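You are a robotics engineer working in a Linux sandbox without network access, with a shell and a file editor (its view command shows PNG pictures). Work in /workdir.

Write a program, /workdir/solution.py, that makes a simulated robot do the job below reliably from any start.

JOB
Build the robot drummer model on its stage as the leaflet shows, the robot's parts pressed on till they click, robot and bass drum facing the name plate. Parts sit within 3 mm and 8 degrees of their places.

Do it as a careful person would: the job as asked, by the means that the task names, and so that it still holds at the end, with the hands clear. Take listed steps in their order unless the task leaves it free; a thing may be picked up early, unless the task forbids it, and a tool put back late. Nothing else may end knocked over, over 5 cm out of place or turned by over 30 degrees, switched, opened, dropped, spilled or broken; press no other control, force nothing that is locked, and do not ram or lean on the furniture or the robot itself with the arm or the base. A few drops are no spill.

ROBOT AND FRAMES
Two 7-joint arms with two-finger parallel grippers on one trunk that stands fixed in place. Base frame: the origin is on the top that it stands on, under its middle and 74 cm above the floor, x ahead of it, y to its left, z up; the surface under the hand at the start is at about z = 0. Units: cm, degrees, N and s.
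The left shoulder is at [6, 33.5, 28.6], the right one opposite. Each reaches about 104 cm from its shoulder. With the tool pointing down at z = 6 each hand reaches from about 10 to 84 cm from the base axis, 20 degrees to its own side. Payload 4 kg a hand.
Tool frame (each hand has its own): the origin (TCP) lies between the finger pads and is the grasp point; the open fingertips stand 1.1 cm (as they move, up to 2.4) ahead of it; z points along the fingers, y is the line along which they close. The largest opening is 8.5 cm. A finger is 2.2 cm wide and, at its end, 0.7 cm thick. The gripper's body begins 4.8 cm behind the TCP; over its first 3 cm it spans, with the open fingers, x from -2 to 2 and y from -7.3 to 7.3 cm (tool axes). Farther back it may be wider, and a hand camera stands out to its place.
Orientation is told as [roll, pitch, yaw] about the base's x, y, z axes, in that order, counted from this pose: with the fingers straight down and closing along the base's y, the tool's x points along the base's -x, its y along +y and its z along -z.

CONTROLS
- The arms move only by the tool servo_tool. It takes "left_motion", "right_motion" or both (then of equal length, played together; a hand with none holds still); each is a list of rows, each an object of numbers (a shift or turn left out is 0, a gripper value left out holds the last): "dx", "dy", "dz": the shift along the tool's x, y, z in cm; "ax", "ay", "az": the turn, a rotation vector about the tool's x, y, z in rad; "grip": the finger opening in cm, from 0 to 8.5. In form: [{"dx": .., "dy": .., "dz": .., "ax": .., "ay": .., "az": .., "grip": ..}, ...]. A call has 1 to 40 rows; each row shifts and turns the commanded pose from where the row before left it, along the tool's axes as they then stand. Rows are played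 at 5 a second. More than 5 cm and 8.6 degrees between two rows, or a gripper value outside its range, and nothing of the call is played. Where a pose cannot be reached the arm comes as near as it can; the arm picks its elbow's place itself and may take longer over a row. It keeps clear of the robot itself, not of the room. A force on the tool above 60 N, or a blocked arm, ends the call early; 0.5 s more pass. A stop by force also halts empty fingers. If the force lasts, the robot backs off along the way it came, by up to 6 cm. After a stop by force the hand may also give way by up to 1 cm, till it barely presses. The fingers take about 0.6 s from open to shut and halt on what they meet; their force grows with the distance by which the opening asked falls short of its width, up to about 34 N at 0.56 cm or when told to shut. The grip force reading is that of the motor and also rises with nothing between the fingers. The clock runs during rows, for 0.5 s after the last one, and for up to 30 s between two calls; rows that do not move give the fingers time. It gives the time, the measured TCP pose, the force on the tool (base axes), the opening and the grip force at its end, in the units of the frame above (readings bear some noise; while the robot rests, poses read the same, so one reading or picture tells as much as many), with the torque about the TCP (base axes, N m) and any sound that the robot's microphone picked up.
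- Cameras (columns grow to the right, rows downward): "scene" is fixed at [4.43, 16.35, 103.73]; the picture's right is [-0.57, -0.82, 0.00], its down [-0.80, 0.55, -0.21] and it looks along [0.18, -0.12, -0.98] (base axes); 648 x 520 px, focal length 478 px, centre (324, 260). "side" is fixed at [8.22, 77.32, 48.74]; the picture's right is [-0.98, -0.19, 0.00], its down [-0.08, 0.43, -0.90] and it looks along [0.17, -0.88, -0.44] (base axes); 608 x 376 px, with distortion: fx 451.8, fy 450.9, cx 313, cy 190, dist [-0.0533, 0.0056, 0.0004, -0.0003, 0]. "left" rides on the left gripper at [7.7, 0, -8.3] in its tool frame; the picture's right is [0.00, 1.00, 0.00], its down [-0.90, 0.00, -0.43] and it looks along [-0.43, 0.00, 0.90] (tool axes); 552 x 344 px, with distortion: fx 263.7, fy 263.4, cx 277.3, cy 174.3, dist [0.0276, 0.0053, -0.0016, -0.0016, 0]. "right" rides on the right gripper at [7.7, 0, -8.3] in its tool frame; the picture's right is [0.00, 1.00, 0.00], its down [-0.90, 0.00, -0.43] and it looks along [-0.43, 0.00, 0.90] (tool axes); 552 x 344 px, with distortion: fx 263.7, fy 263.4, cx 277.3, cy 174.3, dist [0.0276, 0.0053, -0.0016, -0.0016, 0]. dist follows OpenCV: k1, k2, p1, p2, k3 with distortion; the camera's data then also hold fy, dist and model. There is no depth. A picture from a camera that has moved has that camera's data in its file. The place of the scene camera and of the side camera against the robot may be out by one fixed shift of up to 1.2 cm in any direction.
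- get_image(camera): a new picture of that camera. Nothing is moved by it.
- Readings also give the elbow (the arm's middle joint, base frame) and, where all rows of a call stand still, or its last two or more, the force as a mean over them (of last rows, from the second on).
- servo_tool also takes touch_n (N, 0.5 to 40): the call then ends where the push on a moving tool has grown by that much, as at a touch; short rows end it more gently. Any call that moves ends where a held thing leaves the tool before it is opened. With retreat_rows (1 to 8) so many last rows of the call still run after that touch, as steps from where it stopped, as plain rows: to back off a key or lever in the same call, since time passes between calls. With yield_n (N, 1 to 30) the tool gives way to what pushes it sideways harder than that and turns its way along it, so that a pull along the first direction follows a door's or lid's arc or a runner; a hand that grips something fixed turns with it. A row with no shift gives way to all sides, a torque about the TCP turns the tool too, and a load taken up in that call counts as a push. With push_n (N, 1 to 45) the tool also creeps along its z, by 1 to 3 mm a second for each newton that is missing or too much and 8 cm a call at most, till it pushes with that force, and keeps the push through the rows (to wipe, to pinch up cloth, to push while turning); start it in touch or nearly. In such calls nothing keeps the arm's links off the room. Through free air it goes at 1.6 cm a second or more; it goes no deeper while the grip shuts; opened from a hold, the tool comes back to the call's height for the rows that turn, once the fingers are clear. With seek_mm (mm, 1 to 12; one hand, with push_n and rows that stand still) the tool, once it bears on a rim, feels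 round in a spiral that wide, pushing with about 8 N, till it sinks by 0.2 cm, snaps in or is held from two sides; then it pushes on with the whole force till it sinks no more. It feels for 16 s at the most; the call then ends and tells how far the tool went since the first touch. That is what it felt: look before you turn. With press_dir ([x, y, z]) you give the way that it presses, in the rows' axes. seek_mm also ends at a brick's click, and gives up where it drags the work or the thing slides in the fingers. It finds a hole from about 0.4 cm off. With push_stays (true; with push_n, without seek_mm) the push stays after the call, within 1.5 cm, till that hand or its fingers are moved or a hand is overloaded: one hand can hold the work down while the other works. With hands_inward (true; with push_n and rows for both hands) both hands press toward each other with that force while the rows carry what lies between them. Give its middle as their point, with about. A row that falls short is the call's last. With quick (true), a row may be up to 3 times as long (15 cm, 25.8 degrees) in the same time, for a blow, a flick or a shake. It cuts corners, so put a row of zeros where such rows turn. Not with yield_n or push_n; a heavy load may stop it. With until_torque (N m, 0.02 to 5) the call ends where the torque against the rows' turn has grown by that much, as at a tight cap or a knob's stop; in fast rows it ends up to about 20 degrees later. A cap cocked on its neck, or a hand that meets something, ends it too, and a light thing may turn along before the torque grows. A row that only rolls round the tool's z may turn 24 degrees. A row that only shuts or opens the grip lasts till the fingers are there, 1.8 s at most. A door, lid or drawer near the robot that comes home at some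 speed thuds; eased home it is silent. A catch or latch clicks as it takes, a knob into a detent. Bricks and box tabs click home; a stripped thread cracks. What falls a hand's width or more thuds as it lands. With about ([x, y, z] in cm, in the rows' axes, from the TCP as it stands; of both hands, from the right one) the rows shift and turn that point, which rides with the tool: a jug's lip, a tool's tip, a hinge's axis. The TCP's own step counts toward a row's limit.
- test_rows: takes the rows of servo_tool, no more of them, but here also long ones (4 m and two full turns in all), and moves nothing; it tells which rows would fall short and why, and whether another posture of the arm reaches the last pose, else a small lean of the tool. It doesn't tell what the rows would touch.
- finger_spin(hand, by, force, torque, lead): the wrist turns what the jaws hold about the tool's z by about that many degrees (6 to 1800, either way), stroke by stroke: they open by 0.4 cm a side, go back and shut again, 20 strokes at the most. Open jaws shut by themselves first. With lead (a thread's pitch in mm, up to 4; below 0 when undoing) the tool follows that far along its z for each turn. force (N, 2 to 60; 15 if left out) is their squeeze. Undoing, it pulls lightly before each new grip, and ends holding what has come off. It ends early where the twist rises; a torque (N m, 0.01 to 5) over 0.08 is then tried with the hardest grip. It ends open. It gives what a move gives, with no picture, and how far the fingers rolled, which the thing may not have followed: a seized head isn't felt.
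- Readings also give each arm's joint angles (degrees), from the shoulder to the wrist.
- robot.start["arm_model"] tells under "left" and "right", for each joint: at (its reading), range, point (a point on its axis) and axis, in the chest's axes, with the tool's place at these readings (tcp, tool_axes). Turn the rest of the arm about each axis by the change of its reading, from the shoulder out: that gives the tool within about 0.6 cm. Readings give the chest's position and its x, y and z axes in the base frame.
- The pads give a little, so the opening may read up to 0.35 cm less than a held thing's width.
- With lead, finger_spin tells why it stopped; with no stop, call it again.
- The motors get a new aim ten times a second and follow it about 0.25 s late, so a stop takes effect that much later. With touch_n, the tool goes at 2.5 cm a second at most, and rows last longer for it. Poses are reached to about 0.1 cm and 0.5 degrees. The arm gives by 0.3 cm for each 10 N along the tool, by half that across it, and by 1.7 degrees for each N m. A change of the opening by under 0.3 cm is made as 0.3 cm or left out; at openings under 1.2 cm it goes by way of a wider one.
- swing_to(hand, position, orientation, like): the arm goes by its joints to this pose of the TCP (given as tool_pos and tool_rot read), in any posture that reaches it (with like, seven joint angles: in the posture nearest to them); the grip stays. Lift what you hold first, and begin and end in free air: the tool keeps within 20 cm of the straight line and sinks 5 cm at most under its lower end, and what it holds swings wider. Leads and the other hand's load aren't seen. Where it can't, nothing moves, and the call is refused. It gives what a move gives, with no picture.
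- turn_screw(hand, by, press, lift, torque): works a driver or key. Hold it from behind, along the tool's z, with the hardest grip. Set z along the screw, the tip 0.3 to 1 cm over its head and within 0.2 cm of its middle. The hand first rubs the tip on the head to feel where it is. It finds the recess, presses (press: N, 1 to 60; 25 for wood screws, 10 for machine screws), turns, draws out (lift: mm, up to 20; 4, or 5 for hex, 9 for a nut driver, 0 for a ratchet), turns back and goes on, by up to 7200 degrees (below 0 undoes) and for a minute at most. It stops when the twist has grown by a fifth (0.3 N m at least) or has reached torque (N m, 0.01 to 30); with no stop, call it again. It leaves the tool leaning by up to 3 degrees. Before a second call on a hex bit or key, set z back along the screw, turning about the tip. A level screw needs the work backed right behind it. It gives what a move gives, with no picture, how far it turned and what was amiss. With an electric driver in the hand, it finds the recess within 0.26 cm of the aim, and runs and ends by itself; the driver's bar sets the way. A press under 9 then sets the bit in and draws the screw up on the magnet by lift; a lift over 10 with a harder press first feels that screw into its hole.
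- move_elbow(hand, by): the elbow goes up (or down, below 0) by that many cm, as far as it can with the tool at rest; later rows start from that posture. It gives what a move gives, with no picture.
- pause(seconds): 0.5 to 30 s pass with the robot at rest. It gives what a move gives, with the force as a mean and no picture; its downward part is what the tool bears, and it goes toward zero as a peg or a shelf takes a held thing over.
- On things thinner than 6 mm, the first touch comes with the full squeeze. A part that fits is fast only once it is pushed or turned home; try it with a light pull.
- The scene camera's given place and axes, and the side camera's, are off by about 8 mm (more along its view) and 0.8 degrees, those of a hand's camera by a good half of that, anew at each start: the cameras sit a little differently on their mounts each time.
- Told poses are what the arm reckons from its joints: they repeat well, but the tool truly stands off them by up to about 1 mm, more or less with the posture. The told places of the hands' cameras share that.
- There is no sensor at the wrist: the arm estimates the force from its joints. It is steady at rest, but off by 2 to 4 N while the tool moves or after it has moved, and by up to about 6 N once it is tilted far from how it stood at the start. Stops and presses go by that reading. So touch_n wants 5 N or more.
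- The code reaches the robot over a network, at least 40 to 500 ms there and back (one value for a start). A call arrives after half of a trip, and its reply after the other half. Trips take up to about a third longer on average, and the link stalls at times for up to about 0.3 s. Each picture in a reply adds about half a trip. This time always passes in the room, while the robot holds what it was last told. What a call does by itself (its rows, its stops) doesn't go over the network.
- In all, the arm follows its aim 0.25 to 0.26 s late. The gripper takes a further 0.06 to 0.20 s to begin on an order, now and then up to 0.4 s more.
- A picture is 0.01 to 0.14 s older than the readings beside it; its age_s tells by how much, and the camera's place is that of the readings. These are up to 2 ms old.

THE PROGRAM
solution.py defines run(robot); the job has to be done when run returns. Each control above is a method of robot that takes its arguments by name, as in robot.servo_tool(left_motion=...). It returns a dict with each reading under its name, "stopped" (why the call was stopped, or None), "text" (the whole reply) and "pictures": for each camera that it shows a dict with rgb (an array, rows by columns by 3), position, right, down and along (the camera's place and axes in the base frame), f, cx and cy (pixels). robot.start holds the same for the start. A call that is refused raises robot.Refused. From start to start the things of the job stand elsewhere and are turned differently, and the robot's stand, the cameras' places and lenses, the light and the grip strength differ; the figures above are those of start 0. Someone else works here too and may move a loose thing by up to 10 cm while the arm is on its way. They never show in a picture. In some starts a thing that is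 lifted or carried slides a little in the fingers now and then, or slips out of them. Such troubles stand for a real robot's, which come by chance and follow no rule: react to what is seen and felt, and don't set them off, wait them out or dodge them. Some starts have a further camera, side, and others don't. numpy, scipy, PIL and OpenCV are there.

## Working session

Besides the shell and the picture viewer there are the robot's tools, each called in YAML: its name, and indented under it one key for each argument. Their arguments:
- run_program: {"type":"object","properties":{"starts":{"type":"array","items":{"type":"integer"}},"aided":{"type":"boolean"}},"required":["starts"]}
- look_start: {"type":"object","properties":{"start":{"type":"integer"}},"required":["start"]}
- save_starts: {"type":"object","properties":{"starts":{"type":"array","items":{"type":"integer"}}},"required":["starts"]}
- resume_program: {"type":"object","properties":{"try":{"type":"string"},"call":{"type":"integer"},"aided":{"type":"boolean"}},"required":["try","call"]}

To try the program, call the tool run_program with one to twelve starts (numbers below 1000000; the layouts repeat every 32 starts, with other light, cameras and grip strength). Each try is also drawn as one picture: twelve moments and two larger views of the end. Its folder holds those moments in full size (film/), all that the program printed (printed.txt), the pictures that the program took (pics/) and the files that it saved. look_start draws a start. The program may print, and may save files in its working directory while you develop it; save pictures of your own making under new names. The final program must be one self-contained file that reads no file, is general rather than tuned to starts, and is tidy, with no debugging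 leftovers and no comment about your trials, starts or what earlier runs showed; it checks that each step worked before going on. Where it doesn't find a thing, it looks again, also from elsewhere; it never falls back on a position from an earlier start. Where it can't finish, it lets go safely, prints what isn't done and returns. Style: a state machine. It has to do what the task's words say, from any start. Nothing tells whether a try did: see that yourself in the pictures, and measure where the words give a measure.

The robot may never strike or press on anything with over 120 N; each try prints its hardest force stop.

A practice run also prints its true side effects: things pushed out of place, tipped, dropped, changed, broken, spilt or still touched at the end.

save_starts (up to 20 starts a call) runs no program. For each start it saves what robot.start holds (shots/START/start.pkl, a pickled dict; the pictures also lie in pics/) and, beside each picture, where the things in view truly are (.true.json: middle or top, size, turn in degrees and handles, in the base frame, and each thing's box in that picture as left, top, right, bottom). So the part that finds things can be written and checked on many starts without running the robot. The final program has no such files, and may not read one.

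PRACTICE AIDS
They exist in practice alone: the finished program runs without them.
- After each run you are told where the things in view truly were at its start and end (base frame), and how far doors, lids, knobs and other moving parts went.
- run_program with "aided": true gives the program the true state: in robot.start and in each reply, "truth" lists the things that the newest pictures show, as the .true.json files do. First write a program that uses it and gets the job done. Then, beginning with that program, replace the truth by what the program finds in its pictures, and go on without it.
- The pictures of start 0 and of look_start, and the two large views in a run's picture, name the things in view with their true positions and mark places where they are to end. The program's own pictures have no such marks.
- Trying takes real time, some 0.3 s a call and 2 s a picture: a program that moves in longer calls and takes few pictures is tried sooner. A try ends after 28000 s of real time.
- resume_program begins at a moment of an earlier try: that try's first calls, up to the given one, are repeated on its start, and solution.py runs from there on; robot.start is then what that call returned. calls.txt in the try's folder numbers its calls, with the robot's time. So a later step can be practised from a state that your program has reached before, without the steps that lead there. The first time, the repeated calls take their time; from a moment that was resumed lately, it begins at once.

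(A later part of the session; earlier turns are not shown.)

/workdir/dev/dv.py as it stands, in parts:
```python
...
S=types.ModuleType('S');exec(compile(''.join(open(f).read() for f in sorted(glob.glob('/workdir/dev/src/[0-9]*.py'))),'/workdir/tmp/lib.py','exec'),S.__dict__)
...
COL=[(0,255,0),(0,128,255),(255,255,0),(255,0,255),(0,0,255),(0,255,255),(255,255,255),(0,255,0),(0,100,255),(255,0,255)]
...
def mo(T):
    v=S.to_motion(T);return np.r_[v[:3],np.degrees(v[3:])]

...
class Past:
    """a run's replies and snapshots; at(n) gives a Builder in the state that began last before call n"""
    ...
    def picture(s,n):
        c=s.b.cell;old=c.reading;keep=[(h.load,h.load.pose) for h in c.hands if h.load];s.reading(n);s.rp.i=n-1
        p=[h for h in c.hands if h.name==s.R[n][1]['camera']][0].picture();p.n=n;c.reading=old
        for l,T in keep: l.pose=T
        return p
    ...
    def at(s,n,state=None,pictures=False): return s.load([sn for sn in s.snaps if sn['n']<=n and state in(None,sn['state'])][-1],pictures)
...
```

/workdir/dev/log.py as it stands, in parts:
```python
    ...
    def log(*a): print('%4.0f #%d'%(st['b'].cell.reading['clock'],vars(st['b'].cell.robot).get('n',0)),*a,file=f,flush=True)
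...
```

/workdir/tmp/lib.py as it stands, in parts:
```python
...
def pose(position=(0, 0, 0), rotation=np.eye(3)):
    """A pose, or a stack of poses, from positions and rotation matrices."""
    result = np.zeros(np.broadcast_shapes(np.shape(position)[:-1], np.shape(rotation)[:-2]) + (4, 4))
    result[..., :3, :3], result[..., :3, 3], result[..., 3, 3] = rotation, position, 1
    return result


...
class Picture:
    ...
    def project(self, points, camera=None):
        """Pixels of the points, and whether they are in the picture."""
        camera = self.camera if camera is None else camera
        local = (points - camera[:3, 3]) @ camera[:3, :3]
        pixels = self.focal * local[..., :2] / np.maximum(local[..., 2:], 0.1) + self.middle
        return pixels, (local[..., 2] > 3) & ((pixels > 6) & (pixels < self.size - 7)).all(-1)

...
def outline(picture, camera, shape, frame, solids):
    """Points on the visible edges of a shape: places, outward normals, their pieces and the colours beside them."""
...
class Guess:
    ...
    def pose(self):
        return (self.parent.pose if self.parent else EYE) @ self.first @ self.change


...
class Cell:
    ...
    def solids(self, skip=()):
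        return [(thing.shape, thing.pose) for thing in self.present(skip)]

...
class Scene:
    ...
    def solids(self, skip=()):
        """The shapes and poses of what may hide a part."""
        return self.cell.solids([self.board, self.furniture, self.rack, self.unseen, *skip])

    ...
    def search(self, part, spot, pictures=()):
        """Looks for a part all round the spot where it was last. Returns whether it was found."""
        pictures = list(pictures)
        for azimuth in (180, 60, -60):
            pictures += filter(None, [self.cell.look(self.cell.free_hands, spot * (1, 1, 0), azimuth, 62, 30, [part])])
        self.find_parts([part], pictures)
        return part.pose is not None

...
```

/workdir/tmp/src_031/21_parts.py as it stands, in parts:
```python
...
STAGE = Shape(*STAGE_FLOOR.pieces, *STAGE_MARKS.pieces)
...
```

```bash
cd /workdir && cat dev/src/30_vision.py; cat dev/dv.py
```

```text
# ------------------------------------------------------------------------------------------- pictures

# Per colour class: log red/green, log blue/green and log brightness against the board, and their spreads.
PALETTE = np.array([[-0.45, -0.25, 0.0, 0.09, 0.06, 0.4],
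                    [0.2, -0.25, 0.1, 0.07, 0.07, 0.3],
                    [-0.5, 0.25, 0.0, 0.2, 0.1, 0.45],
                    [0.95, -0.05, -0.3, 0.3, 0.12, 0.45],
                    [0.28, -0.9, 0.3, 0.12, 0.35, 0.45],
                    [0.04, -0.12, 0.7, 0.04, 0.05, 0.2],
                    [0.0, -0.01, 0.3, 0.05, 0.05, 0.35],
                    [0.0, 0.0, -0.7, 0.09, 0.08, 0.35]])
# How often a piece of each colour shows as each class.
SHOWS_AS = np.vstack([0.84 * np.eye(8) + 0.02, [0.14, 0.06, 0.02, 0.03, 0.02, 0.15, 0.43, 0.15],
                      [0.05, 0.02, 0.02, 0.02, 0.02, 0.25, 0.52, 0.1],
                      [0.2, 0.08, 0.04, 0.01, 0.3, 0.02, 0.03, 0.32]])
CONTRASTS = np.float32([[0.2, 1, -0.5], [0.25, -1, -0.5], [0.15, 0, 1]])


def camera_pose(data):
    rotation = Rotation.from_matrix(np.array([data['right'], data['down'], data['along']]).T)
    return pose(data['position'], rotation.as_matrix())


def tones(rgb):
    red, green, blue = np.moveaxis(np.log(np.float32(rgb) + 10), -1, 0)
    return np.stack([red - green, blue - green, np.log(np.float32(rgb).mean(-1) + 10)], -1)


class Picture:
    """A picture from a hand camera, freed of distortion, with the grippers that may hide things in it."""

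    def __init__(self, hand, data, screens):
        self.hand, self.screens = hand, screens
        self.told = camera_pose(data)
        self.focal, self.middle = data['f'], np.array([data['cx'], data['cy']])
        self.size = np.array(data['rgb'].shape[1::-1])
        lens = np.array([[data['f'], 0, data['cx']], [0, data.get('fy', data['f']), data['cy']], [0, 0, 1]])
        ideal = np.array([[data['f'], 0, data['cx']], [0, data['f'], data['cy']], [0, 0, 1]])
        distortion = np.array(data.get('dist', [0.0] * 5))
        maps = cv2.initUndistortRectifyMap(lens, distortion, None, ideal, self.size, cv2.CV_32FC1)
        self.rgb = cv2.remap(np.uint8(data['rgb']), *maps, cv2.INTER_CUBIC, borderMode=cv2.BORDER_REPLICATE)

    @property
    def camera(self):
        return self.told @ self.hand.mount

    def project(self, points, camera=None):
        """Pixels of the points, and whether they are in the picture."""
        camera = self.camera if camera is None else camera
        local = (points - camera[:3, 3]) @ camera[:3, :3]
        pixels = self.focal * local[..., :2] / np.maximum(local[..., 2:], 0.1) + self.middle
        return pixels, (local[..., 2] > 3) & ((pixels > 6) & (pixels < self.size - 7)).all(-1)

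    def classes(self):
        """The chance of each colour class at each pixel, in 255ths. The board, if in view, sets the white balance."""
        tone = tones(cv2.GaussianBlur(self.rgb, (3, 3), 0.6))
        board = tone[(np.abs(tone[..., :2] - PALETTE[GREEN, :2]) < (0.2, 0.15)).all(-1)]
        if len(board) > 8000:
            self.hand.tint = np.median(board[:, :2], 0) - PALETTE[GREEN, :2]
        tone -= np.float32([*self.hand.tint, np.median((board if len(board) > 3000 else tone)[..., 2])])
        misfit = np.stack([((tone - row[:3]) ** 2) @ row[3:] ** -2 for row in np.float32(PALETTE)], -1)
        odds = (1 + misfit / 6) ** -4.5 / np.float32(PALETTE[:, 3:].prod(1))
        return np.uint8(255 * odds / odds.sum(-1, keepdims=True) + 0.5)

    def edges(self):
        """The strength of the edge at each pixel, as a complex number at twice the angle of the edge."""
        channels = np.float32(self.rgb) @ CONTRASTS
        across, down = (ndimage.gaussian_filter(channels, (1, 1, 0), order=order) for order in ((0, 1, 0), (1, 0, 0)))
        power = np.sum(across ** 2 + down ** 2, -1)
        edges = np.stack([down ** 2 - across ** 2, -2 * across * down], -1).sum(-2) / (power + 5)[..., None]
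        return (cv2.GaussianBlur(edges, None, 1.2) - 0.7 * cv2.GaussianBlur(edges, None, 8)).view(np.complex64).ravel()


def blocked(origin, points, solids, margin=0.1):
    """Which of the points are hidden from the origin by any of the solids (shape, pose)."""
    hidden = np.zeros(len(points), bool)
    reach, rays = length(points - origin), unit(points - origin)
    for shape, frame in solids:
        towards = carry(frame, shape.centre[None])[0] - origin
        along = rays @ towards
        near = ~hidden & (towards @ towards - along ** 2 < shape.radius ** 2) & (along - shape.radius < reach)
        if near.any():
            hits = shape.hits(carry(inverse(frame), origin[None]), rays[near] @ frame[:3, :3], margin).min(0)
            hidden[near] = hits < reach[near] - 0.3 - 3 * margin
    return hidden


def outline(picture, camera, shape, frame, solids):
    """Points on the visible edges of a shape: places, outward normals, their pieces and the colours beside them."""
    points, normals, owners, outside = shape.contour(carry(inverse(frame), camera[None, :3, 3])[0])
    points, normals = carry(frame, points), normals @ frame[:3, :3].T
    keep = picture.project(points, camera)[1]
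    keep[keep] = ~blocked(camera[:3, 3], points[keep], solids)
    return points[keep], normals[keep], owners[keep], outside[keep]


def find_edges(picture, pixels, normals, inside, outside, reach):
    """Searches along each normal for the edge between the two colours: offsets in pixels, and their weights."""
    steps = np.arange(-reach - 3, reach + 6.1, 0.5)
    grid = np.float32(pixels[:, None] + steps[:, None] * normals[:, None])
    profile = cv2.remap(np.float32(picture.rgb), grid, None, cv2.INTER_CUBIC, borderMode=cv2.BORDER_REPLICATE)
    slope = length(ndimage.gaussian_filter1d(profile @ CONTRASTS, 1.3, axis=1, order=1)) * 2
    column, row = np.clip(np.int32(grid + 0.5), 0, picture.size - 1).transpose(2, 0, 1)
    inner = SHOWS_AS[inside]
    outer = np.where(outside[:, None] < 0, (1 - inner) / 7, SHOWS_AS[outside])
    belongs = np.einsum('isk,ik->is', picture.classes[row, column] / 255, inner / (inner + outer))
    fall = ndimage.correlate1d(belongs, np.array([1, 1, 2, 2, 1, 0, -1, -2, -2, -1, -1]) / 7, axis=1)
    beyond = ndimage.maximum_filter1d(belongs, 8, axis=1)[:, np.minimum(np.arange(len(steps)) + 9, len(steps) - 1)]
    fall *= 1 - beyond * (outside < 0)[:, None]
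    peak = (slope >= np.roll(slope, 1, 1)) & (slope > np.roll(slope, -1, 1)) & (np.abs(steps) <= reach)
    merit = peak * slope / (slope + 6) * np.maximum(0.12 + fall, 0.01)
    best = np.clip((merit / (1 + (steps / reach) ** 2)).argmax(1), 1, len(steps) - 2)
    each = np.arange(len(best))
    before, at, after = (slope[each, best + k] for k in (-1, 0, 1))
    offsets = steps[best] + 0.25 * np.clip((before - after) / (before - 2 * at + after - 1e-6), -1, 1)
    return offsets, np.minimum(merit[each, best] * 2.5, 1)


class Guess:
    """A frame that the pictures are to settle, with how far (cm, degrees) it may be from its likeliest pose."""

    def __init__(self, likeliest, shifts, turns, parent=None, start=None):
        self.parent = parent
        self.first = inverse(parent.pose) @ likeliest if parent else likeliest
        self.spread = np.r_[np.ones(3) * shifts, np.ones(3) * np.radians(turns)]
        self.change = EYE if start is None else inverse(likeliest) @ start

    @property
    def pose(self):
        return (self.parent.pose if self.parent else EYE) @ self.first @ self.change


def settle(models, pictures, solids, reaches=(6, 4, 3, 2), mounts=None):
    """Moves the guesses till the edges of the models (shape, guess, offset) lie on those in the pictures.

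    Each picture's camera may give a little, the last one least; so may the mounts, given a guess for each hand.
    Returns, for each model and picture, the share of edge points that were found and their number.
    """
    wobbles = [Guess(EYE, 0.04 if picture is pictures[-1] else 0.08, 0.12) for picture in pictures]
    guesses = [guess for _, guess, _ in models] + wobbles + list((mounts or {}).values())
    columns = {guess: slice(6 * i, 6 * i + 6) for i, guess in enumerate(guesses)}
    firmness = np.concatenate([guess.spread for guess in guesses]) ** -2.0
    found, counts = np.zeros((2, len(models), len(pictures)))

    def lever(frame, points, pulls):
        pulls = pulls @ frame[:3, :3]
        return np.c_[pulls, np.cross(carry(inverse(frame), points), pulls)]

    for reach in reaches:
        rows, gaps, weights = [np.zeros((0, len(firmness)))], [[]], [[]]
        placed = [(shape, guess.pose @ offset) for shape, guess, offset in models]
        for (m, (shape, guess, _)), (p, picture) in itertools.product(enumerate(models), enumerate(pictures)):
            camera = picture.camera @ (mounts[picture.hand].pose if mounts else EYE) @ wobbles[p].pose
            others = [*solids, *picture.screens, *placed[:m], *placed[m + 1:]]
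            points, normals, owners, outside = outline(picture, camera, *placed[m], others)
            found[m, p], counts[m, p] = 0, len(points)
            if not len(points):
                continue
            flat = (normals @ camera[:3, :3])[:, :2]
            pixels = picture.project(points, camera)[0]
            offsets, weight = find_edges(picture, pixels, unit(flat), shape.colours[owners], outside, reach)
            pulls = normals * (picture.focal / ((points - camera[:3, 3]) @ camera[:3, 2]) / length(flat))[:, None]
            row = np.zeros((len(points), len(firmness)))
            for moved in filter(None, (guess, guess.parent)):
                row[:, columns[moved]] = lever(moved.pose, points, pulls)
            for moved in filter(None, (wobbles[p], mounts and mounts[picture.hand])):
                row[:, columns[moved]] = -lever(camera, points, pulls)
            rows.append(row), gaps.append(offsets), weights.append(weight)
            found[m, p] = np.mean(weight * (np.abs(offsets) < 1.2))
        rows, gaps, weights = np.vstack(rows), np.concatenate(gaps), np.concatenate(weights)
        changes = np.concatenate([to_motion(guess.change) for guess in guesses])
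        step, scale = np.zeros(len(firmness)), reach
        for _ in range(4):
            weighted = rows.T * weights / (1 + ((gaps - rows @ step) / scale) ** 2)
            step = np.linalg.solve(weighted @ rows + np.diag(firmness), weighted @ gaps - firmness * changes)
            scale = max(scale / 2, reach / 4)
        for guess, span in columns.items():
            guess.change = guess.change @ from_motion(step[span])
    return found, counts


def share(found, counts):
    """The share of all the edge points that were found; it is low where there were few to look for."""
    return np.sum(found * counts) / (np.sum(counts) + 30)


import sys,time; sys.path[:0]=['/workdir','/workdir/dev']
import glob,re,types,pickle
import numpy as np,cv2
np.set_printoptions(precision=2,suppress=True,linewidth=170)
S=types.ModuleType('S');exec(compile(''.join(open(f).read() for f in sorted(glob.glob('/workdir/dev/src/[0-9]*.py'))),'/workdir/tmp/lib.py','exec'),S.__dict__)
open('/workdir/tmp/lib.py','w').write(''.join(open(f).read() for f in sorted(glob.glob('/workdir/dev/src/[0-9]*.py'))))
from data import shots
from mont import mont
from truth import truth
class H:
    def __init__(s,n): s.name=n;s.mount=np.eye(4)
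def pics(run):
    hands={n:H(n) for n in ('left','right')};L=shots(run)
    for l in L:
        l['pic']=S.Picture(hands[l['hand']],l['cam'],[(S.gripper(l['widths'][n]),l['tools'][n]) for n in hands])
    return L,hands
COL=[(0,255,0),(0,128,255),(255,255,0),(255,0,255),(0,0,255),(0,255,255),(255,255,255),(0,255,0),(0,100,255),(255,0,255)]
def draw(pic,placed,centre=None,size=110,scale=4,solids=(),rot=True):
    cam=pic.camera
    if centre is None: centre=pic.project(S.carry(placed[0][1],placed[0][0].centre[None]))[0][0]
    M=np.array([[scale,0,scale*(size/2-centre[0])],[0,scale,scale*(size/2-centre[1])]],float)
    im=cv2.warpAffine((255*(pic.rgb[...,::-1]/255.)**.8).astype(np.uint8),M,(int(size*scale),int(size*scale)),flags=cv2.INTER_CUBIC)
    for i,(sh,fr) in enumerate(placed):
        P,N,a,b=S.outline(pic,cam,sh,fr,[*solids,*pic.screens,*placed[:i],*placed[i+1:]])
        if not len(P): continue
        uv=pic.project(P)[0]@M[:,:2].T+M[:,2]
        for q,c in zip(uv,sh.colours[a]): cv2.circle(im,(int(q[0]*16),int(q[1]*16)),16,COL[c],-1,cv2.LINE_AA,4)
    return cv2.rotate(im,cv2.ROTATE_180) if rot else im
def calibrate(L,hands,T0,shape,reaches=(14,10,7,5,3,2,2)):
    g=S.Guess(T0,(1,1,.01),(.02,.02,3));m={h:S.Guess(S.EYE,.6,.6) for h in hands.values()}
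    P=[l['pic'] for l in L]
    f,c=S.settle([(shape,g,S.EYE)],P,[],reaches,m)
    for h in m: h.mount=h.mount@m[h].pose
    return g.pose,f
def mo(T):
    v=S.to_motion(T);return np.r_[v[:3],np.degrees(v[3:])]

def oldpics(run,hands):
    import json
    out=[]
    for f in sorted(glob.glob(f'/workdir/runs/{run}*/pics/*.png')):
        n=f[:-4].split('_')[-1]
        if n not in hands or '/000_' in f: continue
        c=json.load(open(f[:-4]+'.json'));c['rgb']=cv2.imread(f)[...,::-1].copy()
        cam=S.pose((7.7,0,-8.3),S.axes((-.4304,0,.9026),(0,1,0)))
        out.append(dict(pic=S.Picture(hands[n],c,[(S.gripper(8.5),S.camera_pose(c)@S.inverse(cam))]),file=f,n=f.split('/')[-1][:3]))
    return out
def true_pose(t,shape):
    return S.pose(t['centre'])@S.turn(S.Z,t['yaw'])@S.pose(-shape.centre*(1,1,0)-(0,0,t['size'][2]/2))
def fitdims(src,call,groups,rounds=(4,3,2,2,2),sig=.15,fixed=()):
    """groups: (pictures, Guess, solids). src: function source."""
    lits=[];
    for li,line in enumerate(src.split('\n')):
        for m in re.finditer(r'(?<![\w.])\d+\.\d+',line): lits.append((li,m.start(),m.end(),float(m.group())))
    keys=sorted({(l[0],l[3]) for l in lits if l[3] not in fixed and '#fix' not in src.split('\n')[l[0]]});x0=np.array([k[1] for k in keys]);x=x0.copy()
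    def text(x,fmt='%.5f'):
        L=src.split('\n')
        for li,a,b,v in lits[::-1]:
            if (li,v) in keys: L[li]=L[li][:a]+fmt%x[keys.index((li,v))]+L[li][b:]
        return '\n'.join(L)
    def build(x):
        ns=dict(S.__dict__);exec(text(x),ns);return eval(call,ns)
    for reach in rounds:
        sh=build(x);D=[(build(x+d),build(x-d)) for d in np.eye(len(x))*.004]
        n=len(x)+6*len(groups);A=[];b=[];W=[]
        for gi,(P,g,sol) in enumerate(groups):
            S.settle([(sh,g,S.EYE)],P,sol,(reach+1,reach))
            for p in P:
                cam=p.camera;pts,nor,own,out=S.outline(p,cam,sh,g.pose,[*sol,*p.screens])
                if not len(pts): continue
                flat=(nor@cam[:3,:3])[:,:2];o,w=S.find_edges(p,p.project(pts)[0],S.unit(flat),sh.colours[own],out,reach)
                pull=nor*(p.focal/((pts-cam[:3,3])@cam[:3,2])/S.length(flat))[:,None]@g.pose[:3,:3];loc=S.carry(S.inverse(g.pose),pts)
                J=np.zeros((len(pts),n));J[:,len(x)+6*gi:len(x)+6*gi+6]=np.c_[pull,np.cross(loc,pull)]
                for k in np.unique(own):
                    m=own==k;V=sh.pieces[k].points;dn=S.length(loc[m][:,None]-V);sup=pull[m]@V.T;sup=(sup-sup.max(1,keepdims=True))/S.length(pull[m])[:,None]
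                    ww=np.exp(sup/.01)/(dn+.02);ww/=ww.sum(1,keepdims=True)
                    for j,(a,c) in enumerate(D):
                        dV=(a.pieces[k].points-c.pieces[k].points)/.008
                        if np.abs(dV).max()>1e-3: J[m,j]=((ww@dV)*pull[m]).sum(1)
                A.append(J);b.append(o);W.append(w)
        A=np.vstack(A);b=np.concatenate(b);W=np.concatenate(W)
        fi=np.r_[np.full(len(x),sig),np.concatenate([g.spread for _,g,_ in groups])]**-2.;c0=np.r_[x-x0,np.concatenate([S.to_motion(g.change) for _,g,_ in groups])];st=np.zeros(n)
        for sc in (reach,reach/2,reach/3,reach/3):
            wt=A.T*W/(1+((b-A@st)/sc)**2);Hs=wt@A+np.diag(fi);st=np.linalg.solve(Hs,wt@b-fi*c0)
        x=x+st[:len(x)]
        for gi,(_,g,_) in enumerate(groups): g.change=g.change@S.from_motion(st[len(x)+6*gi:][:6])
    print(text(x,'%.2f'),'\n  med res %.2f'%np.median(np.abs(b)))
    return build(x)
def source(name,f='/workdir/dev/src/21_parts.py'):
    s=open(f).read();a=s.index(f'def {name}(');return s[a:s.index('\n\n\n',a)]
_R={}
def run13(n):
    if n not in _R:
        L,h=pics(f'013_start{n}');M=pickle.load(open('/workdir/tmp/mounts.pkl','rb'))[f'013_start{n}']
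        for k in h: h[k].mount=M[k]
        _R[n]=(L,h)
    return _R[n]
def part_groups(n,name,idx,held,shape,yaw_fix=0,round_=False):
    """on-table group and held group"""
    L,h=run13(n)
    def tp(l,near=None):
        ts=[t for t in l['truth'] if t['name']==name]
        if not ts: return None
        cam=l['pic'].camera
        t=min(ts,key=lambda t:S.angle(S.unit(np.array(t['centre'])-cam[:3,3]),cam[:3,2]))
        return S.pose(t['centre'])@S.turn(S.Z,t['yaw']+yaw_fix)@S.pose(-shape.centre*(1,1,0)-(0,0,t['size'][2]/2)),t
    G=[]
    T,t=tp(L[idx[0]]);G.append(([L[i]['pic'] for i in idx],S.Guess(T,(.3,.3,.15),(.5,.5,.1 if round_ else 5)),[]))
    if held:
        T,t2=tp(L[held[0]]) or tp(L[held[1]]);G.append(([L[i]['pic'] for i in held],S.Guess(T,(.3,.3,.2),(3,3,.1 if round_ else 5)),[]))
    return G
def show(G,shape,out='/workdir/tmp/a.png',size=110,scale=3.4,cols=4):
    mont([draw(p,[(shape,g.pose)],size=size,scale=scale*1.,rot=False) for P,g,_ in G for p in P],out,cols)
def wire(pic,placed,scale=1.5,gamma=.6):
    im=cv2.resize(pic.rgb[...,::-1].copy(),None,fx=scale,fy=scale,interpolation=cv2.INTER_CUBIC)
    im=(255*(im/255.)**gamma).astype(np.uint8)
    for sh,fr in placed:
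      for p in sh.pieces:
        P=S.carry(fr,p.points);loc=(P-pic.camera[:3,3])@pic.camera[:3,2]
        if loc.min()<2: continue
        uv=pic.project(P)[0]*scale
        cv2.polylines(im,[cv2.convexHull(np.int32(uv))],True,(0,255,0),1,cv2.LINE_AA)
    return im
def replies(run):
    d=glob.glob(f'/workdir/runs/{run}')[0];out=[]
    with open(d+'/replies.pkl','rb') as f:
        while True:
            try: out.append(pickle.load(f))
            except EOFError: break
    return out
def decode(r):
    if isinstance(r,dict):
        r=dict(r);r['pictures']={c:{**p,'rgb':cv2.imdecode(p['rgb'],1)} for c,p in r['pictures'].items()}
    return r
class Replay:
    class Refused(Exception): pass
    class End(BaseException): pass
    def __init__(s,run,stop=None,start=0):
        s.R=replies(run);s.start=decode(s.R[0][2]);s.i=start;s.stop=stop or len(s.R)
    def __getattr__(s,name):
        def call(**k):
            s.i+=1
            if s.i>=min(s.stop,len(s.R)): raise s.End()
            n,_,r=s.R[s.i]
            if n!=name: raise s.End(f'diverged at {s.i}: {n} vs {name}')
            if isinstance(r,str): raise s.Refused(r)
            return decode(r)
        return call
def all_pictures(run,upto=None):
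    """cell and the pictures of a run, without replaying the program"""
    rp=Replay(run);cell=S.Cell(rp);P=[]
    for i,(n,k,r) in enumerate(rp.R):
        if n=='get_image':
            rp.i=i-1;p=[h for h in cell.hands if h.name==k['camera']][0].picture();p.n=i;p.truth=r.get('truth');p.clock=cell.reading['clock'];P.append(p)
            if upto and len(P)>=upto: break
        elif isinstance(r,dict): cell.reading=r
    return cell,P
CLS=np.array([(60,140,60),(60,100,150),(255,120,0),(0,0,255),(0,230,255),(220,255,255),(150,150,150),(30,30,30)],np.uint8)
def classmap(p): return CLS[p.classes.argmax(-1)]
NAMES={'legs':'seated robot legs','torso':'robot torso','right arm':'robot arm','left arm':'robot arm','head':'robot head','snare drum':'model snare drum','floor tom':'model floor tom','bass drum':'model bass drum','large tom':'large model tom','small tom':'small model tom',"large cymbal's stand":'model cymbal stand',"small cymbal's stand":'model cymbal stand','large cymbal':'large model cymbal','small cymbal':'small model cymbal'}
def room(n):
    cell,P=all_pictures(f'015_start{n}');sc=S.Scene(cell);st,bo,le,m=pickle.load(open('/workdir/tmp/rooms.pkl','rb'))[n]
    sc.stage.pose,sc.leaflet.pose,sc.unseen.pose=st,le,None;sc.board.pose=sc.furniture.pose=sc.rack.pose=bo
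    for h,k in zip(cell.hands,m): h.mount=k
    return cell,sc,P
def versus(part,T,tr):
    c=S.carry(T,part.shape.centre[None])[0];ts=[t for t in tr if t['name']==NAMES[part.name]]
    if not ts: return 'no truth',False
    t=min(ts,key=lambda t:S.length(c-t['centre']));d=S.length(c-t['centre']);tilt=S.angle(T[:3,2],S.Z);yaw=np.degrees(np.arctan2(T[1,0],T[0,0]))
    dy=0 if part.kind.is_round else (yaw-t['yaw']+180)%360-180
    return 'd %.2f tilt %3.0f/%3.0f dyaw %4.0f'%(d,tilt,t['tilt'],dy),d<.7 and abs(tilt-t['tilt'])<12 and (abs(dy)<12 or t['tilt']>40)
def staged(n,k):
    cell,sc,P=room(n)
    for p,T in zip(sc.parts,pickle.load(open(f'/workdir/tmp/parts{n}.pkl','rb'))): p.pose=T
    for p in sc.parts[:k]: p.pose=p.seat;p.seated=True
    return cell,sc,S.Planner(cell),sc.parts[k]
def why(cell,hand,part,frame,top=8):
    G,W,C=part.kind.grasps;T=(frame@part.kind.spins[:,None]@G).reshape(-1,4,4);W=np.tile(W,len(part.kind.spins))
    tilt=S.angle(T[:,:3,2],-S.Z);lee=np.min([hand.leeway(f) for f in (T,T@S.BACK,S.LIFT@T)],0);ok=(tilt<72)&(lee>4);print(hand.name,'tilt ok',(tilt<72).sum(),'reach ok',ok.sum())
    idx=np.flatnonzero(ok);things=[t for t in cell.things if t.pose is not None and t is not part];R=np.full((len(things),len(idx)),9.)
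    for i,t in enumerate(things):
        for w in np.unique(W[idx]):
            m=W[idx]==w;t0=T[idx[m]]
            for f,sp in ((t0,0),(t0,S.SPARE),(t0@S.shift(z=-2.5),S.SPARE),(t0@S.BACK,S.SPARE),(S.LIFT@t0,0)):
                R[i,m]=np.minimum(R[i,m],cell.clearance(hand,f,w+sp,skip=[o for o in cell.things if o is not t]))
    for j in np.argsort(-R.min(0))[:top]: print('   g',idx[j]%len(G),'w',W[idx[j]],'tilt %d lee %d'%(tilt[idx[j]],lee[idx[j]]),[(things[i].name,round(float(R[i,j]),2)) for i in np.argsort(R[:,j])[:2]])
def replay(run,stop=None,folder=None):
    import os;folder=folder or '/workdir/tmp';S.pickle=pickle;S.time=time
    exec(open('/workdir/dev/log.py').read(),S.__dict__);S._logged(folder)
    class R(Replay):
        def __getattr__(s,name):
            f=Replay.__getattr__(s,name)
            def call(**k):
                s.n=s.i+1;return f(**k)
            return call
    rp=R(run,stop);rp.n=0;b=S.Builder(rp)
    try: b.run()
    except Replay.End as e: print('end',e)
    return b
def snaps(run):
    out=[]
    with open(glob.glob(f'/workdir/runs/{run}')[0]+'/snaps.pkl','rb') as f:
        while True:
            try: out.append(pickle.load(f))
            except EOFError: return out
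class Past:
    """a run's replies and snapshots; at(n) gives a Builder in the state that began last before call n"""
    def __init__(s,run):
        s.rp=Replay(run);s.R=s.rp.R;s.snaps=snaps(run);s.b=S.Builder(s.rp)
    def reading(s,n,move=True):
        while s.R[n][0]=='get_image' or not isinstance(s.R[n][2],dict): n-=1
        holds={h:h.hold for h in s.b.cell.hands if h.load and move};s.b.cell.reading=s.R[n][2]
        for h,k in holds.items(): h.load.pose=h.tool@k
    def picture(s,n):
        c=s.b.cell;old=c.reading;keep=[(h.load,h.load.pose) for h in c.hands if h.load];s.reading(n);s.rp.i=n-1
        p=[h for h in c.hands if h.name==s.R[n][1]['camera']][0].picture();p.n=n;c.reading=old
        for l,T in keep: l.pose=T
        return p
    def pictures(s,a,b): return [s.picture(n) for n in range(a,b+1) if s.R[n][0]=='get_image']
    def load(s,sn,pictures=False):
        b=s.b;sc=b.scene;vars(b).update(sn['builder']);b.part=None if sn['part'] is None else sc.parts[sn['part']]
        b.hand=next((h for h in b.cell.hands if h.name==sn['hand']),None)
        for t,d in zip(b.cell.things,sn['things']): vars(t).update({k:v for k,v in d.items() if k in('pose','seated','clicked','done','certain','tries')})
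        for h,d in zip(b.cell.hands,sn['hands']): vars(h).update({k:v for k,v in d.items() if k!='hold'});h.first_hold=d.get('first_hold',d.get('hold'));h.load=None if d['load'] is None else sc.parts[d['load']]
        s.reading(sn['n'],False)
        if pictures:
            for p,L in zip(sc.parts,sn['pictures']): p.pictures=[s.picture(n) for n in L if n] if p is b.part else []
        return b
    def at(s,n,state=None,pictures=False): return s.load([sn for sn in s.snaps if sn['n']<=n and state in(None,sn['state'])][-1],pictures)
def why_path(c,hand,end,w,count=8):
    ld=hand.load and (hand.load.shape,hand.hold);start=hand.aim;sr,er=c.clearance(hand,np.array([start,end]),w,ld,[hand.load])
    import collections;K=collections.Counter()
    for k,d in enumerate(c.detours(hand,start,end)):
        path=start[None];res=None
        for stop in [*d,end]:
            if np.allclose(stop,path[-1],atol=1e-3): continue
            legs=[S.glide(path[-1],stop,l) for l in (0,1)];ok=[l for l in legs if hand.leeway(l).min()>min(hand.leeway(start[None])[0]-1,0)]
            if not ok:
                j=hand.posture(legs[0])[0];res='joint%d'%(1+np.minimum(j-S.JOINT_LOW,S.JOINT_HIGH-j).min(0).argmin()),'';break
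            path=np.concatenate([path,ok[0]])
        else:
            want=np.minimum(1.7,np.min([h+.1*np.maximum(S.length(path[:,:3,3]-t[:3,3])-6,0) for h,t in((sr,start),(er,end))],0))-.2
            R={t.name:(c.clearance(hand,path,w,ld,[o for o in c.things if o is not t])-want) for t in c.things if t.pose is not None and t is not hand.load}
            n=min(R,key=lambda n:R[n].min());res=n if R[n].min()<0 else 'OK','%.2f at %s'%(R[n].min(),path[R[n].argmin(),:3,3].round())
        K[res[0]]+=1
        if k<count: print('  ',k,*res,end=';')
    print('\n  ',K)
```

View /workdir/tmp/a.png

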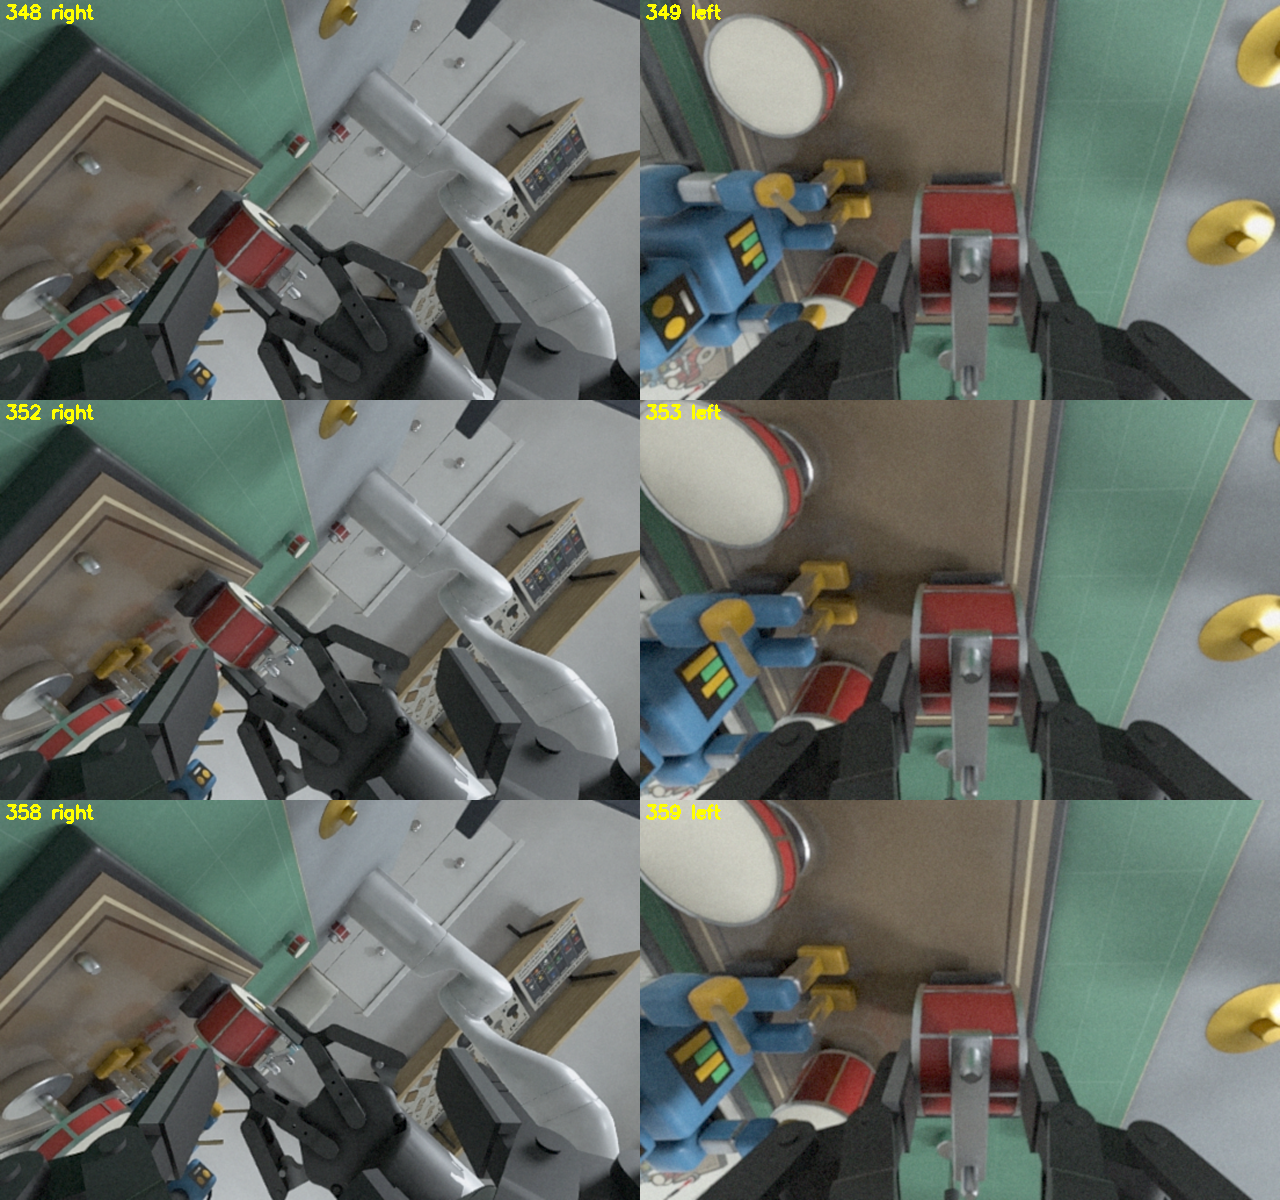

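```bash
cd /workdir && grep -n "STAGE" -A14 dev/src/21_parts.py | sed -n 1,70p; cat > tmp/d1.py <<'E'
from dv import *
P=Past('033_start1117');b=P.at(347,'line_up') if any(s['state']=='line_up' for s in P.snaps) else P.at(347)
print([s['state'] for s in P.snaps if 340<s['n']<380])
sc=b.scene;T0=sc.stage.pose.copy();print(mo(T0))
ims=[]
for n in (348,349):
    p=P.picture(n)
    im=cv2.resize((255*(p.rgb[...,::-1]/255.)**.7).astype(np.uint8),None,fx=2.3,fy=2.3,interpolation=cv2.INTER_CUBIC)
    pts,N,own,out=S.outline(p,p.camera,S.STAGE,T0,[*sc.solids([sc.stage]),*p.screens])
    uv=(p.project(pts)[0]+.5)*2.3-.5
    for q,c in zip(uv,S.STAGE.colours[own]): cv2.circle(im,(int(q[0]*16),int(q[1]*16)),28,COL[c],-1,cv2.LINE_AA,4)
    ims.append(im);print(len(pts))
cv2.imwrite('/workdir/tmp/a.png',np.vstack(ims))
E
dev/py tmp/d1.py
```

```text
72:STAGE_MARKS = Shape(block(YELLOW, (-3.55, 3.55), (-9.51, -9.5), (0.25, 1.25)),
73-                    square_peg(0, 5.8, 1.6), square_peg(0, -5.2, 1.6),
74-                    *mirrored(round_peg(6.6, 2.8, 1.6), round_peg(9.8, -5.2, 1.6)))
75:STAGE_SLAB = Shape(block(DARK, (-12.5, 12.5), (-9.5, 9.5), (0, 1.6), 0.45))
76:STAGE_FLOOR = Shape(*STAGE_SLAB.pieces,
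77-                    block(BROWN, (-11.8, 11.8), (-8.8, 8.8), (1.6, 1.602)),
78-                    *mirrored(block(CREAM, (10.89, 11.11), (-8.11, 8.11), (1.602, 1.604))),
79-                    *mirrored(block(CREAM, (-11.11, 11.11), (7.89, 8.11), (1.602, 1.604)), flip=(1, -1, 1)))
80:STAGE = Shape(*STAGE_FLOOR.pieces, *STAGE_MARKS.pieces)
81-BOARD_TOP = 0.9
82-BOARD = Shape(block(GREEN, (-15.5, 15.5), (-39, 39), (0, BOARD_TOP)), block(GREY, (-60, 60), (-90, 90), (-4, 0)))
83-# Counted from the leaflet's foot and the board's middle line: the wall, the things at the table's ends, the rack.
84-FURNITURE = Shape(block(GREY, (20, 26), (-90, 90), (0, 90)),
85-                  block(CREAM, (-33, 0), (47.6, 80), (0, 9.2)), block(CREAM, (-34.5, 19), (-85, -47.6), (0, 4)))
86-RACK = Shape(Piece(BROWN, block(BROWN, (-14.7, 20), (-55, 55), (66.8, 100), 0.1).points))
87-LEAFLET_PLANE = turn(Y, -62.5)
88-LEAFLET, LEAFLET_FACE = (Shape(block(CREAM, (0, 29.7), (-21, 21), (-depth, 0), place=LEAFLET_PLANE))
89-                         for depth in (4, 0.05))
90-TRUNK = Shape(disc(GREY, 4.8, (0, 9)), block(DARK, (-10, 6.5), (-3, 3), (9, 13.5)),
91-              rod(DARK, (0, 0, 10), (-6, 0, 90), 3),
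92-              *mirrored(disc(GREY, 4.8, (0, 33), at=(6, 33.3)), flip=(1, -1, 1)))
93-
94-
['CARRY', 'LINE_UP', 'SEAT', 'LINE_UP', 'RECOVER']
[ 37.35  -2.5    0.93   0.06  -0.06 -90.06]
364
273
```

View /workdir/tmp/a.png

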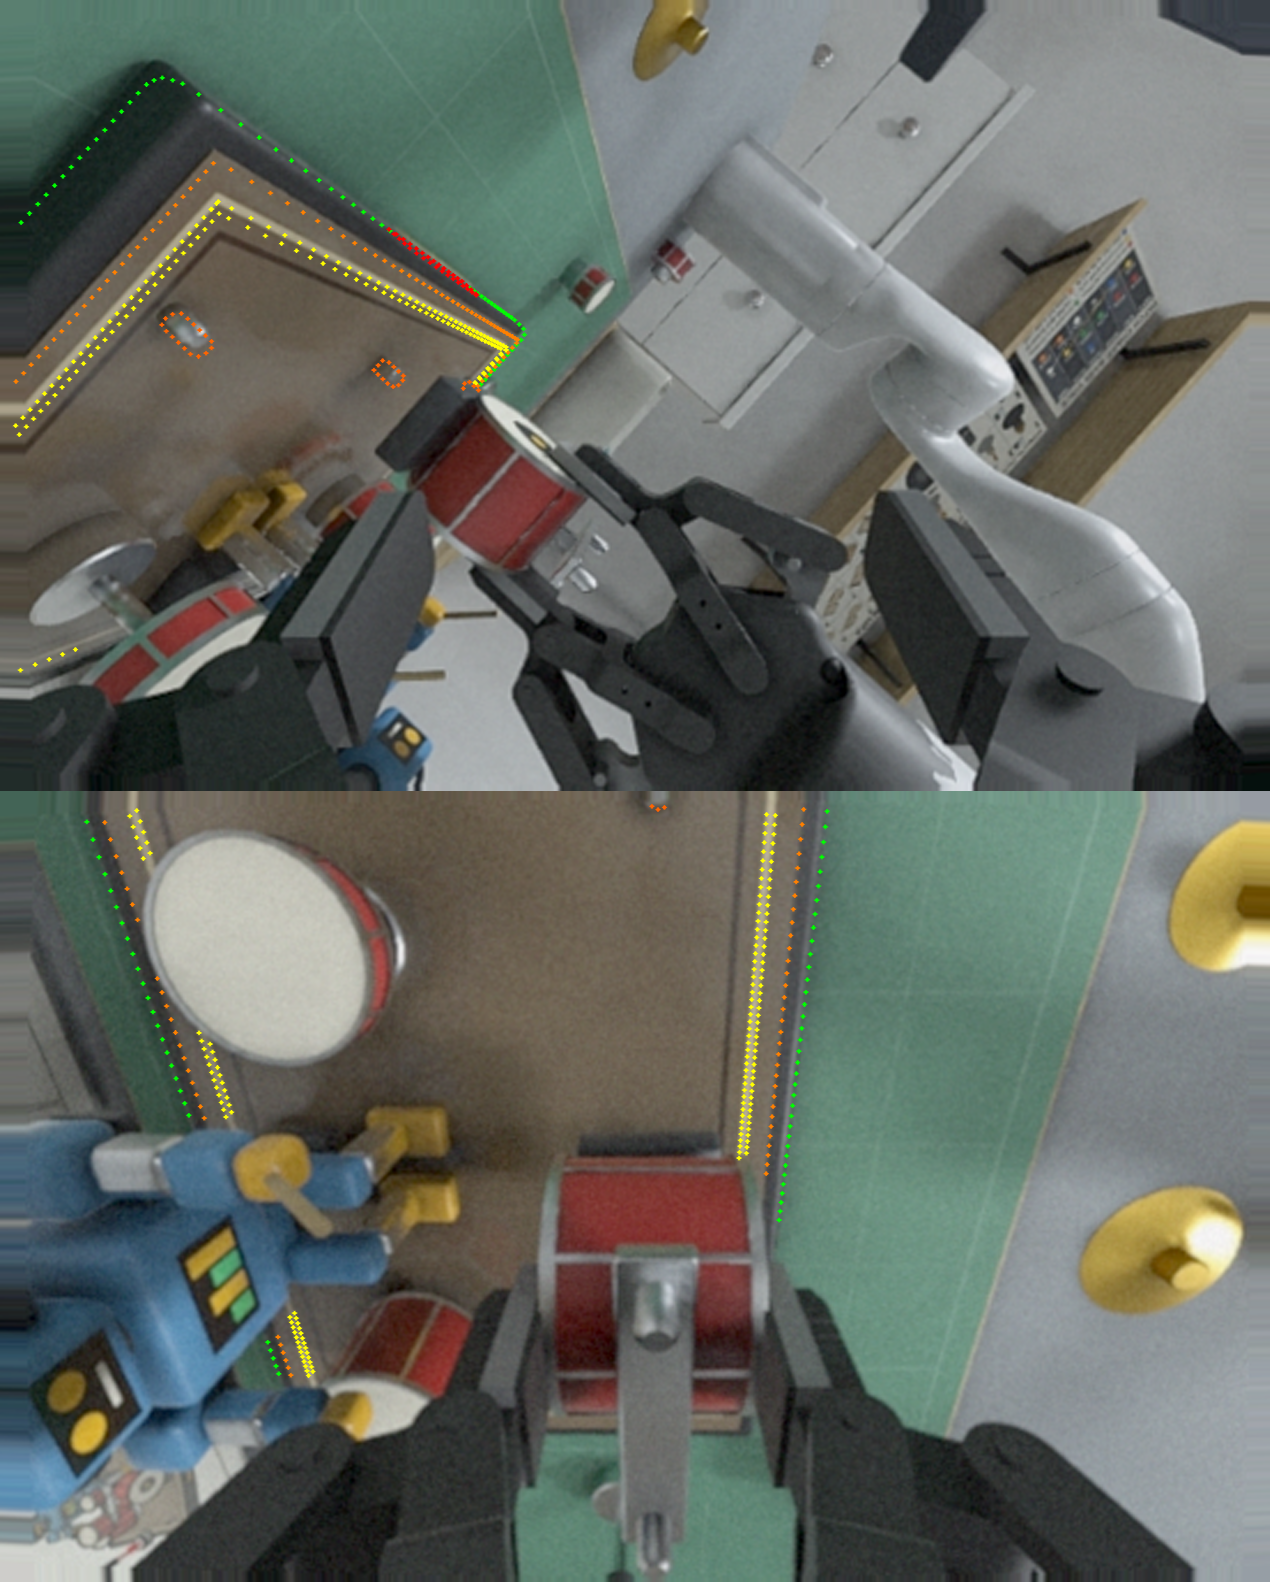

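```bash
cd /workdir && cat dev/log.py; cat > tmp/st.py <<'E'
import glob,re,numpy as np
rows=[]
for f in sorted(glob.glob('/workdir/runs/0[23]*/log.txt')):
    r=f.split('/')[-2]
    if int(r[:3])<25: continue
    st=''
    for l in open(f):
        m=re.match(r'\s*\d+ #\d+ ([A-Z_]+) ',l)
        if m: st=m.group(1)
        m=re.search(r'#(\d+)\s+measure (\d) \[([^\]]*)\] stage \[([^\]]*)\]',l)
        if m: rows.append((r,int(m.group(1)),st,int(m.group(2)),float(m.group(3).split()[0]),*map(float,m.group(4).split())))
good=[r for r in rows if r[0]!='033_start1117']
for st in ('LINE_UP','SEAT','CHECK','RECOVER','REVIEW','SURVEY'):
  for k in (2,3):
    s=np.array([r[4] for r in good if r[2]==st and (r[3]==2)==(k==2)])
    if len(s): print(st,k,len(s),np.percentile(s,[0,.5,1,5,25,50,95]).round(2))
d=np.array([np.hypot(r[5],r[6]) for r in good]);print(np.percentile(d,[50,90,99,99.9]))
for r in good:
    if np.hypot(r[5],r[6])>.2 or abs(r[7])>.7 or 0<r[4]<.42: print(r)
E
python3 tmp/st.py
```

```text
# ---- dev only: logging and snapshots
def _snapshot(b,state):
    sc=b.scene;idx=lambda p:None if p is None else sc.parts.index(p)
    plain=lambda o:{k:v for k,v in vars(o).items() if v is None or isinstance(v,(int,float,bool,str,np.ndarray,np.generic))}
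    return dict(n=vars(b.cell.robot).get('n',0),state=state,part=idx(b.part),hand=b.hand and b.hand.name,builder={k:v for k,v in plain(b).items() if k not in('part','hand')},
        things=[plain(t) for t in b.cell.things],pictures=[[vars(q).get('n') for q in p.pictures] for p in sc.parts],
        hands=[{**plain(h),'load':idx(h.load)} for h in b.cell.hands],clock=b.cell.reading['clock'])


def _logged(folder='.'):
    f=open(folder+'/log.txt','w');g=open(folder+'/snaps.pkl','wb');np.set_printoptions(precision=2,suppress=True,linewidth=200);st={}
    def log(*a): print('%4.0f #%d'%(st['b'].cell.reading['clock'],vars(st['b'].cell.robot).get('n',0)),*a,file=f,flush=True)
    def wrap(cls,name,before=None,after=None):
        if not hasattr(cls,name): return
        old=getattr(cls,name)
        def new(self,*a,**k):
            if cls is Builder: st['b']=self
            c=before(self,*a,**k) if before else None
            try: r=old(self,*a,**k)
            except Setback as e:
                if cls is Builder and name.upper() in State.__members__: log('  !!',e)
                raise
            if after: after(self,r,c,*a,**k)
            return r
        setattr(cls,name,new)
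    def mo(T): v=to_motion(T);return np.r_[v[:3],np.degrees(v[3:])]
    def enter(b,n):
        pickle.dump(_snapshot(b,n.upper()),g);g.flush()
        if n!='choose': log(n.upper(),b.part.name if b.part else '',b.hand.name if b.hand else '')
    for s in State:
        wrap(Builder,s.name.lower(),lambda b,n=s.name.lower(): enter(b,n))
    wrap(Hand,'picture',None,lambda h,r,c: setattr(r,'n',vars(h.cell.robot).get('n',0)))
    wrap(Builder,'close_on',None,lambda b,r,c,hand,grasp,width,lean=EYE: log('   grip',hand.name+('' if np.allclose(lean,EYE) else '-LEAN'),'at',b.part.pose[:3,3],'g',grasp[:3,3],grasp[:3,2],'w %.2f/%.2f'%(hand.width,width),'tilt %.0f'%angle(hand.tool[:3,2],-Z)))
    wrap(Scene,'locate_load',lambda s,h,*p:h.hold,lambda s,r,c,h,*p: log('   load',r,'%.2f'%st['share'],mo(pose(c[:3,3]*0,c[:3,:3])@inverse(c)@h.hold@pose(rotation=c[:3,:3].T))))
    wrap(Scene,'refine',lambda s,p,q:p.pose,lambda s,r,c,p,q: log('   refine',r,'%.2f'%st['share'],mo(inverse(c)@p.pose)))
    wrap(Scene,'measure',lambda s,P,Q:(s.stage.pose,st.update(sh=[])),lambda s,r,c,P,Q: log('   measure',len(Q),np.array(st['sh']),'stage',mo(inverse(c[0])@s.stage.pose)[[0,1,5]],*[mo(inverse(p.seat)@p.pose) for p in P]))
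    wrap(Scene,'confirm',None,lambda s,r,c,p,*a: log('   confirm',p.name,r,'%.2f'%st['share'],p.certain,mo(p.pose) if p.pose is not None else None) if st['b'].part else None)
    wrap(Scene,'find_parts',None,lambda s,r,c,P,Q: log('   found',[(p.name,p.pose is not None) for p in P if p.pose is None or not p.certain]))
    wrap(Hand,'push',lambda h,*F,**k:h.tool,lambda h,r,c,*F,**k: log('   push',F,k,h.tool[:3,3]-c[:3,3],h.cell.sounds,h.read('contact_force'),'h %.2f'%h.load.misfit[1] if h.load else ''))
    wrap(Hand,'servo',None,lambda h,r,c,*a,**k: r and log('   stop',h.name,r.replace('stopped in ','').replace(': the force on the tool changed by as much as was asked','')[:90 if 'as was asked' not in r else 8],h.tool[:3,3],h.read('contact_force'),'h %.2f'%h.load.misfit[1] if h.load else ''))
    wrap(Cell,'try_to_go',None,lambda s,r,c,h,e,*a: r or log('   no way',h.name,e[:3,3],e[:3,2]))
    wrap(Scene,'watch',None,lambda s,r,c,h: log('   watch',(h.other.tool@h.other.camera)[:3,3]-h.load.seat[:3,3],'own',(h.tool@h.camera)[:3,3]-h.load.seat[:3,3]))
    old=share
    def sh(*a): v=old(*a);st['share']=v;st.setdefault('sh',[]).append(v);return v
    globals()['share']=sh
    return log


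def run(robot):
    log=_logged();b=Builder(Recorder(robot))
    b.run()
    log('END',b.setbacks,time.process_time())
    print('clock %.0f setbacks %d'%(b.cell.reading['clock'],b.setbacks))
LINE_UP 2 1605 [0.09 0.46 0.48 0.52 0.64 0.72 0.83]
SEAT 2 675 [0.41 0.44 0.47 0.53 0.63 0.71 0.82]
CHECK 2 769 [0.38 0.48 0.5  0.56 0.67 0.73 0.83]
CHECK 3 6 [0.76 0.76 0.76 0.76 0.76 0.77 0.79]
RECOVER 2 50 [0.   0.   0.   0.08 0.59 0.69 0.83]
RECOVER 3 4 [0.07 0.07 0.07 0.07 0.09 0.37 0.74]
REVIEW 3 50 [0.62 0.62 0.62 0.67 0.7  0.74 0.81]
[0.02236068 0.06403124 0.13038405 0.31923334]
('026_start10', 173, 'CHECK', 2, 0.7, -0.31, 0.16, 0.86)
('026_start14', 157, 'CHECK', 2, 0.69, -0.22, 0.11, 0.54)
('026_start14', 215, 'LINE_UP', 2, 0.69, -0.25, -0.03, -0.09)
('026_start16', 461, 'RECOVER', 2, 0.07, 0.0, 0.0, 0.0)
('026_start16', 471, 'RECOVER', 3, 0.07, 0.0, 0.0, 0.0)
('026_start17', 58, 'LINE_UP', 2, 0.09, 0.0, 0.0, 0.0)
('026_start17', 60, 'RECOVER', 2, 0.09, 0.0, 0.0, 0.0)
('026_start17', 69, 'RECOVER', 3, 0.1, 0.0, 0.0, 0.0)
('026_start17', 204, 'CHECK', 2, 0.68, -0.33, 0.13, 0.65)
('027_start22', 204, 'CHECK', 2, 0.62, -0.3, 0.11, 0.66)
('029_start1027', 167, 'CHECK', 2, 0.69, -0.3, 0.17, 0.95)
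('029_start1027', 320, 'LINE_UP', 2, 0.4, -0.05, 0.03, 0.08)
('029_start1027', 333, 'CHECK', 2, 0.38, 0.01, 0.01, 0.01)
('029_start1028', 450, 'RECOVER', 2, 0.36, -0.06, 0.05, 0.15)
('031_start1041', 194, 'CHECK', 2, 0.64, -0.28, 0.15, 0.78)
('032_start1067', 590, 'SEAT', 2, 0.41, -0.02, 0.02, 0.01)
```

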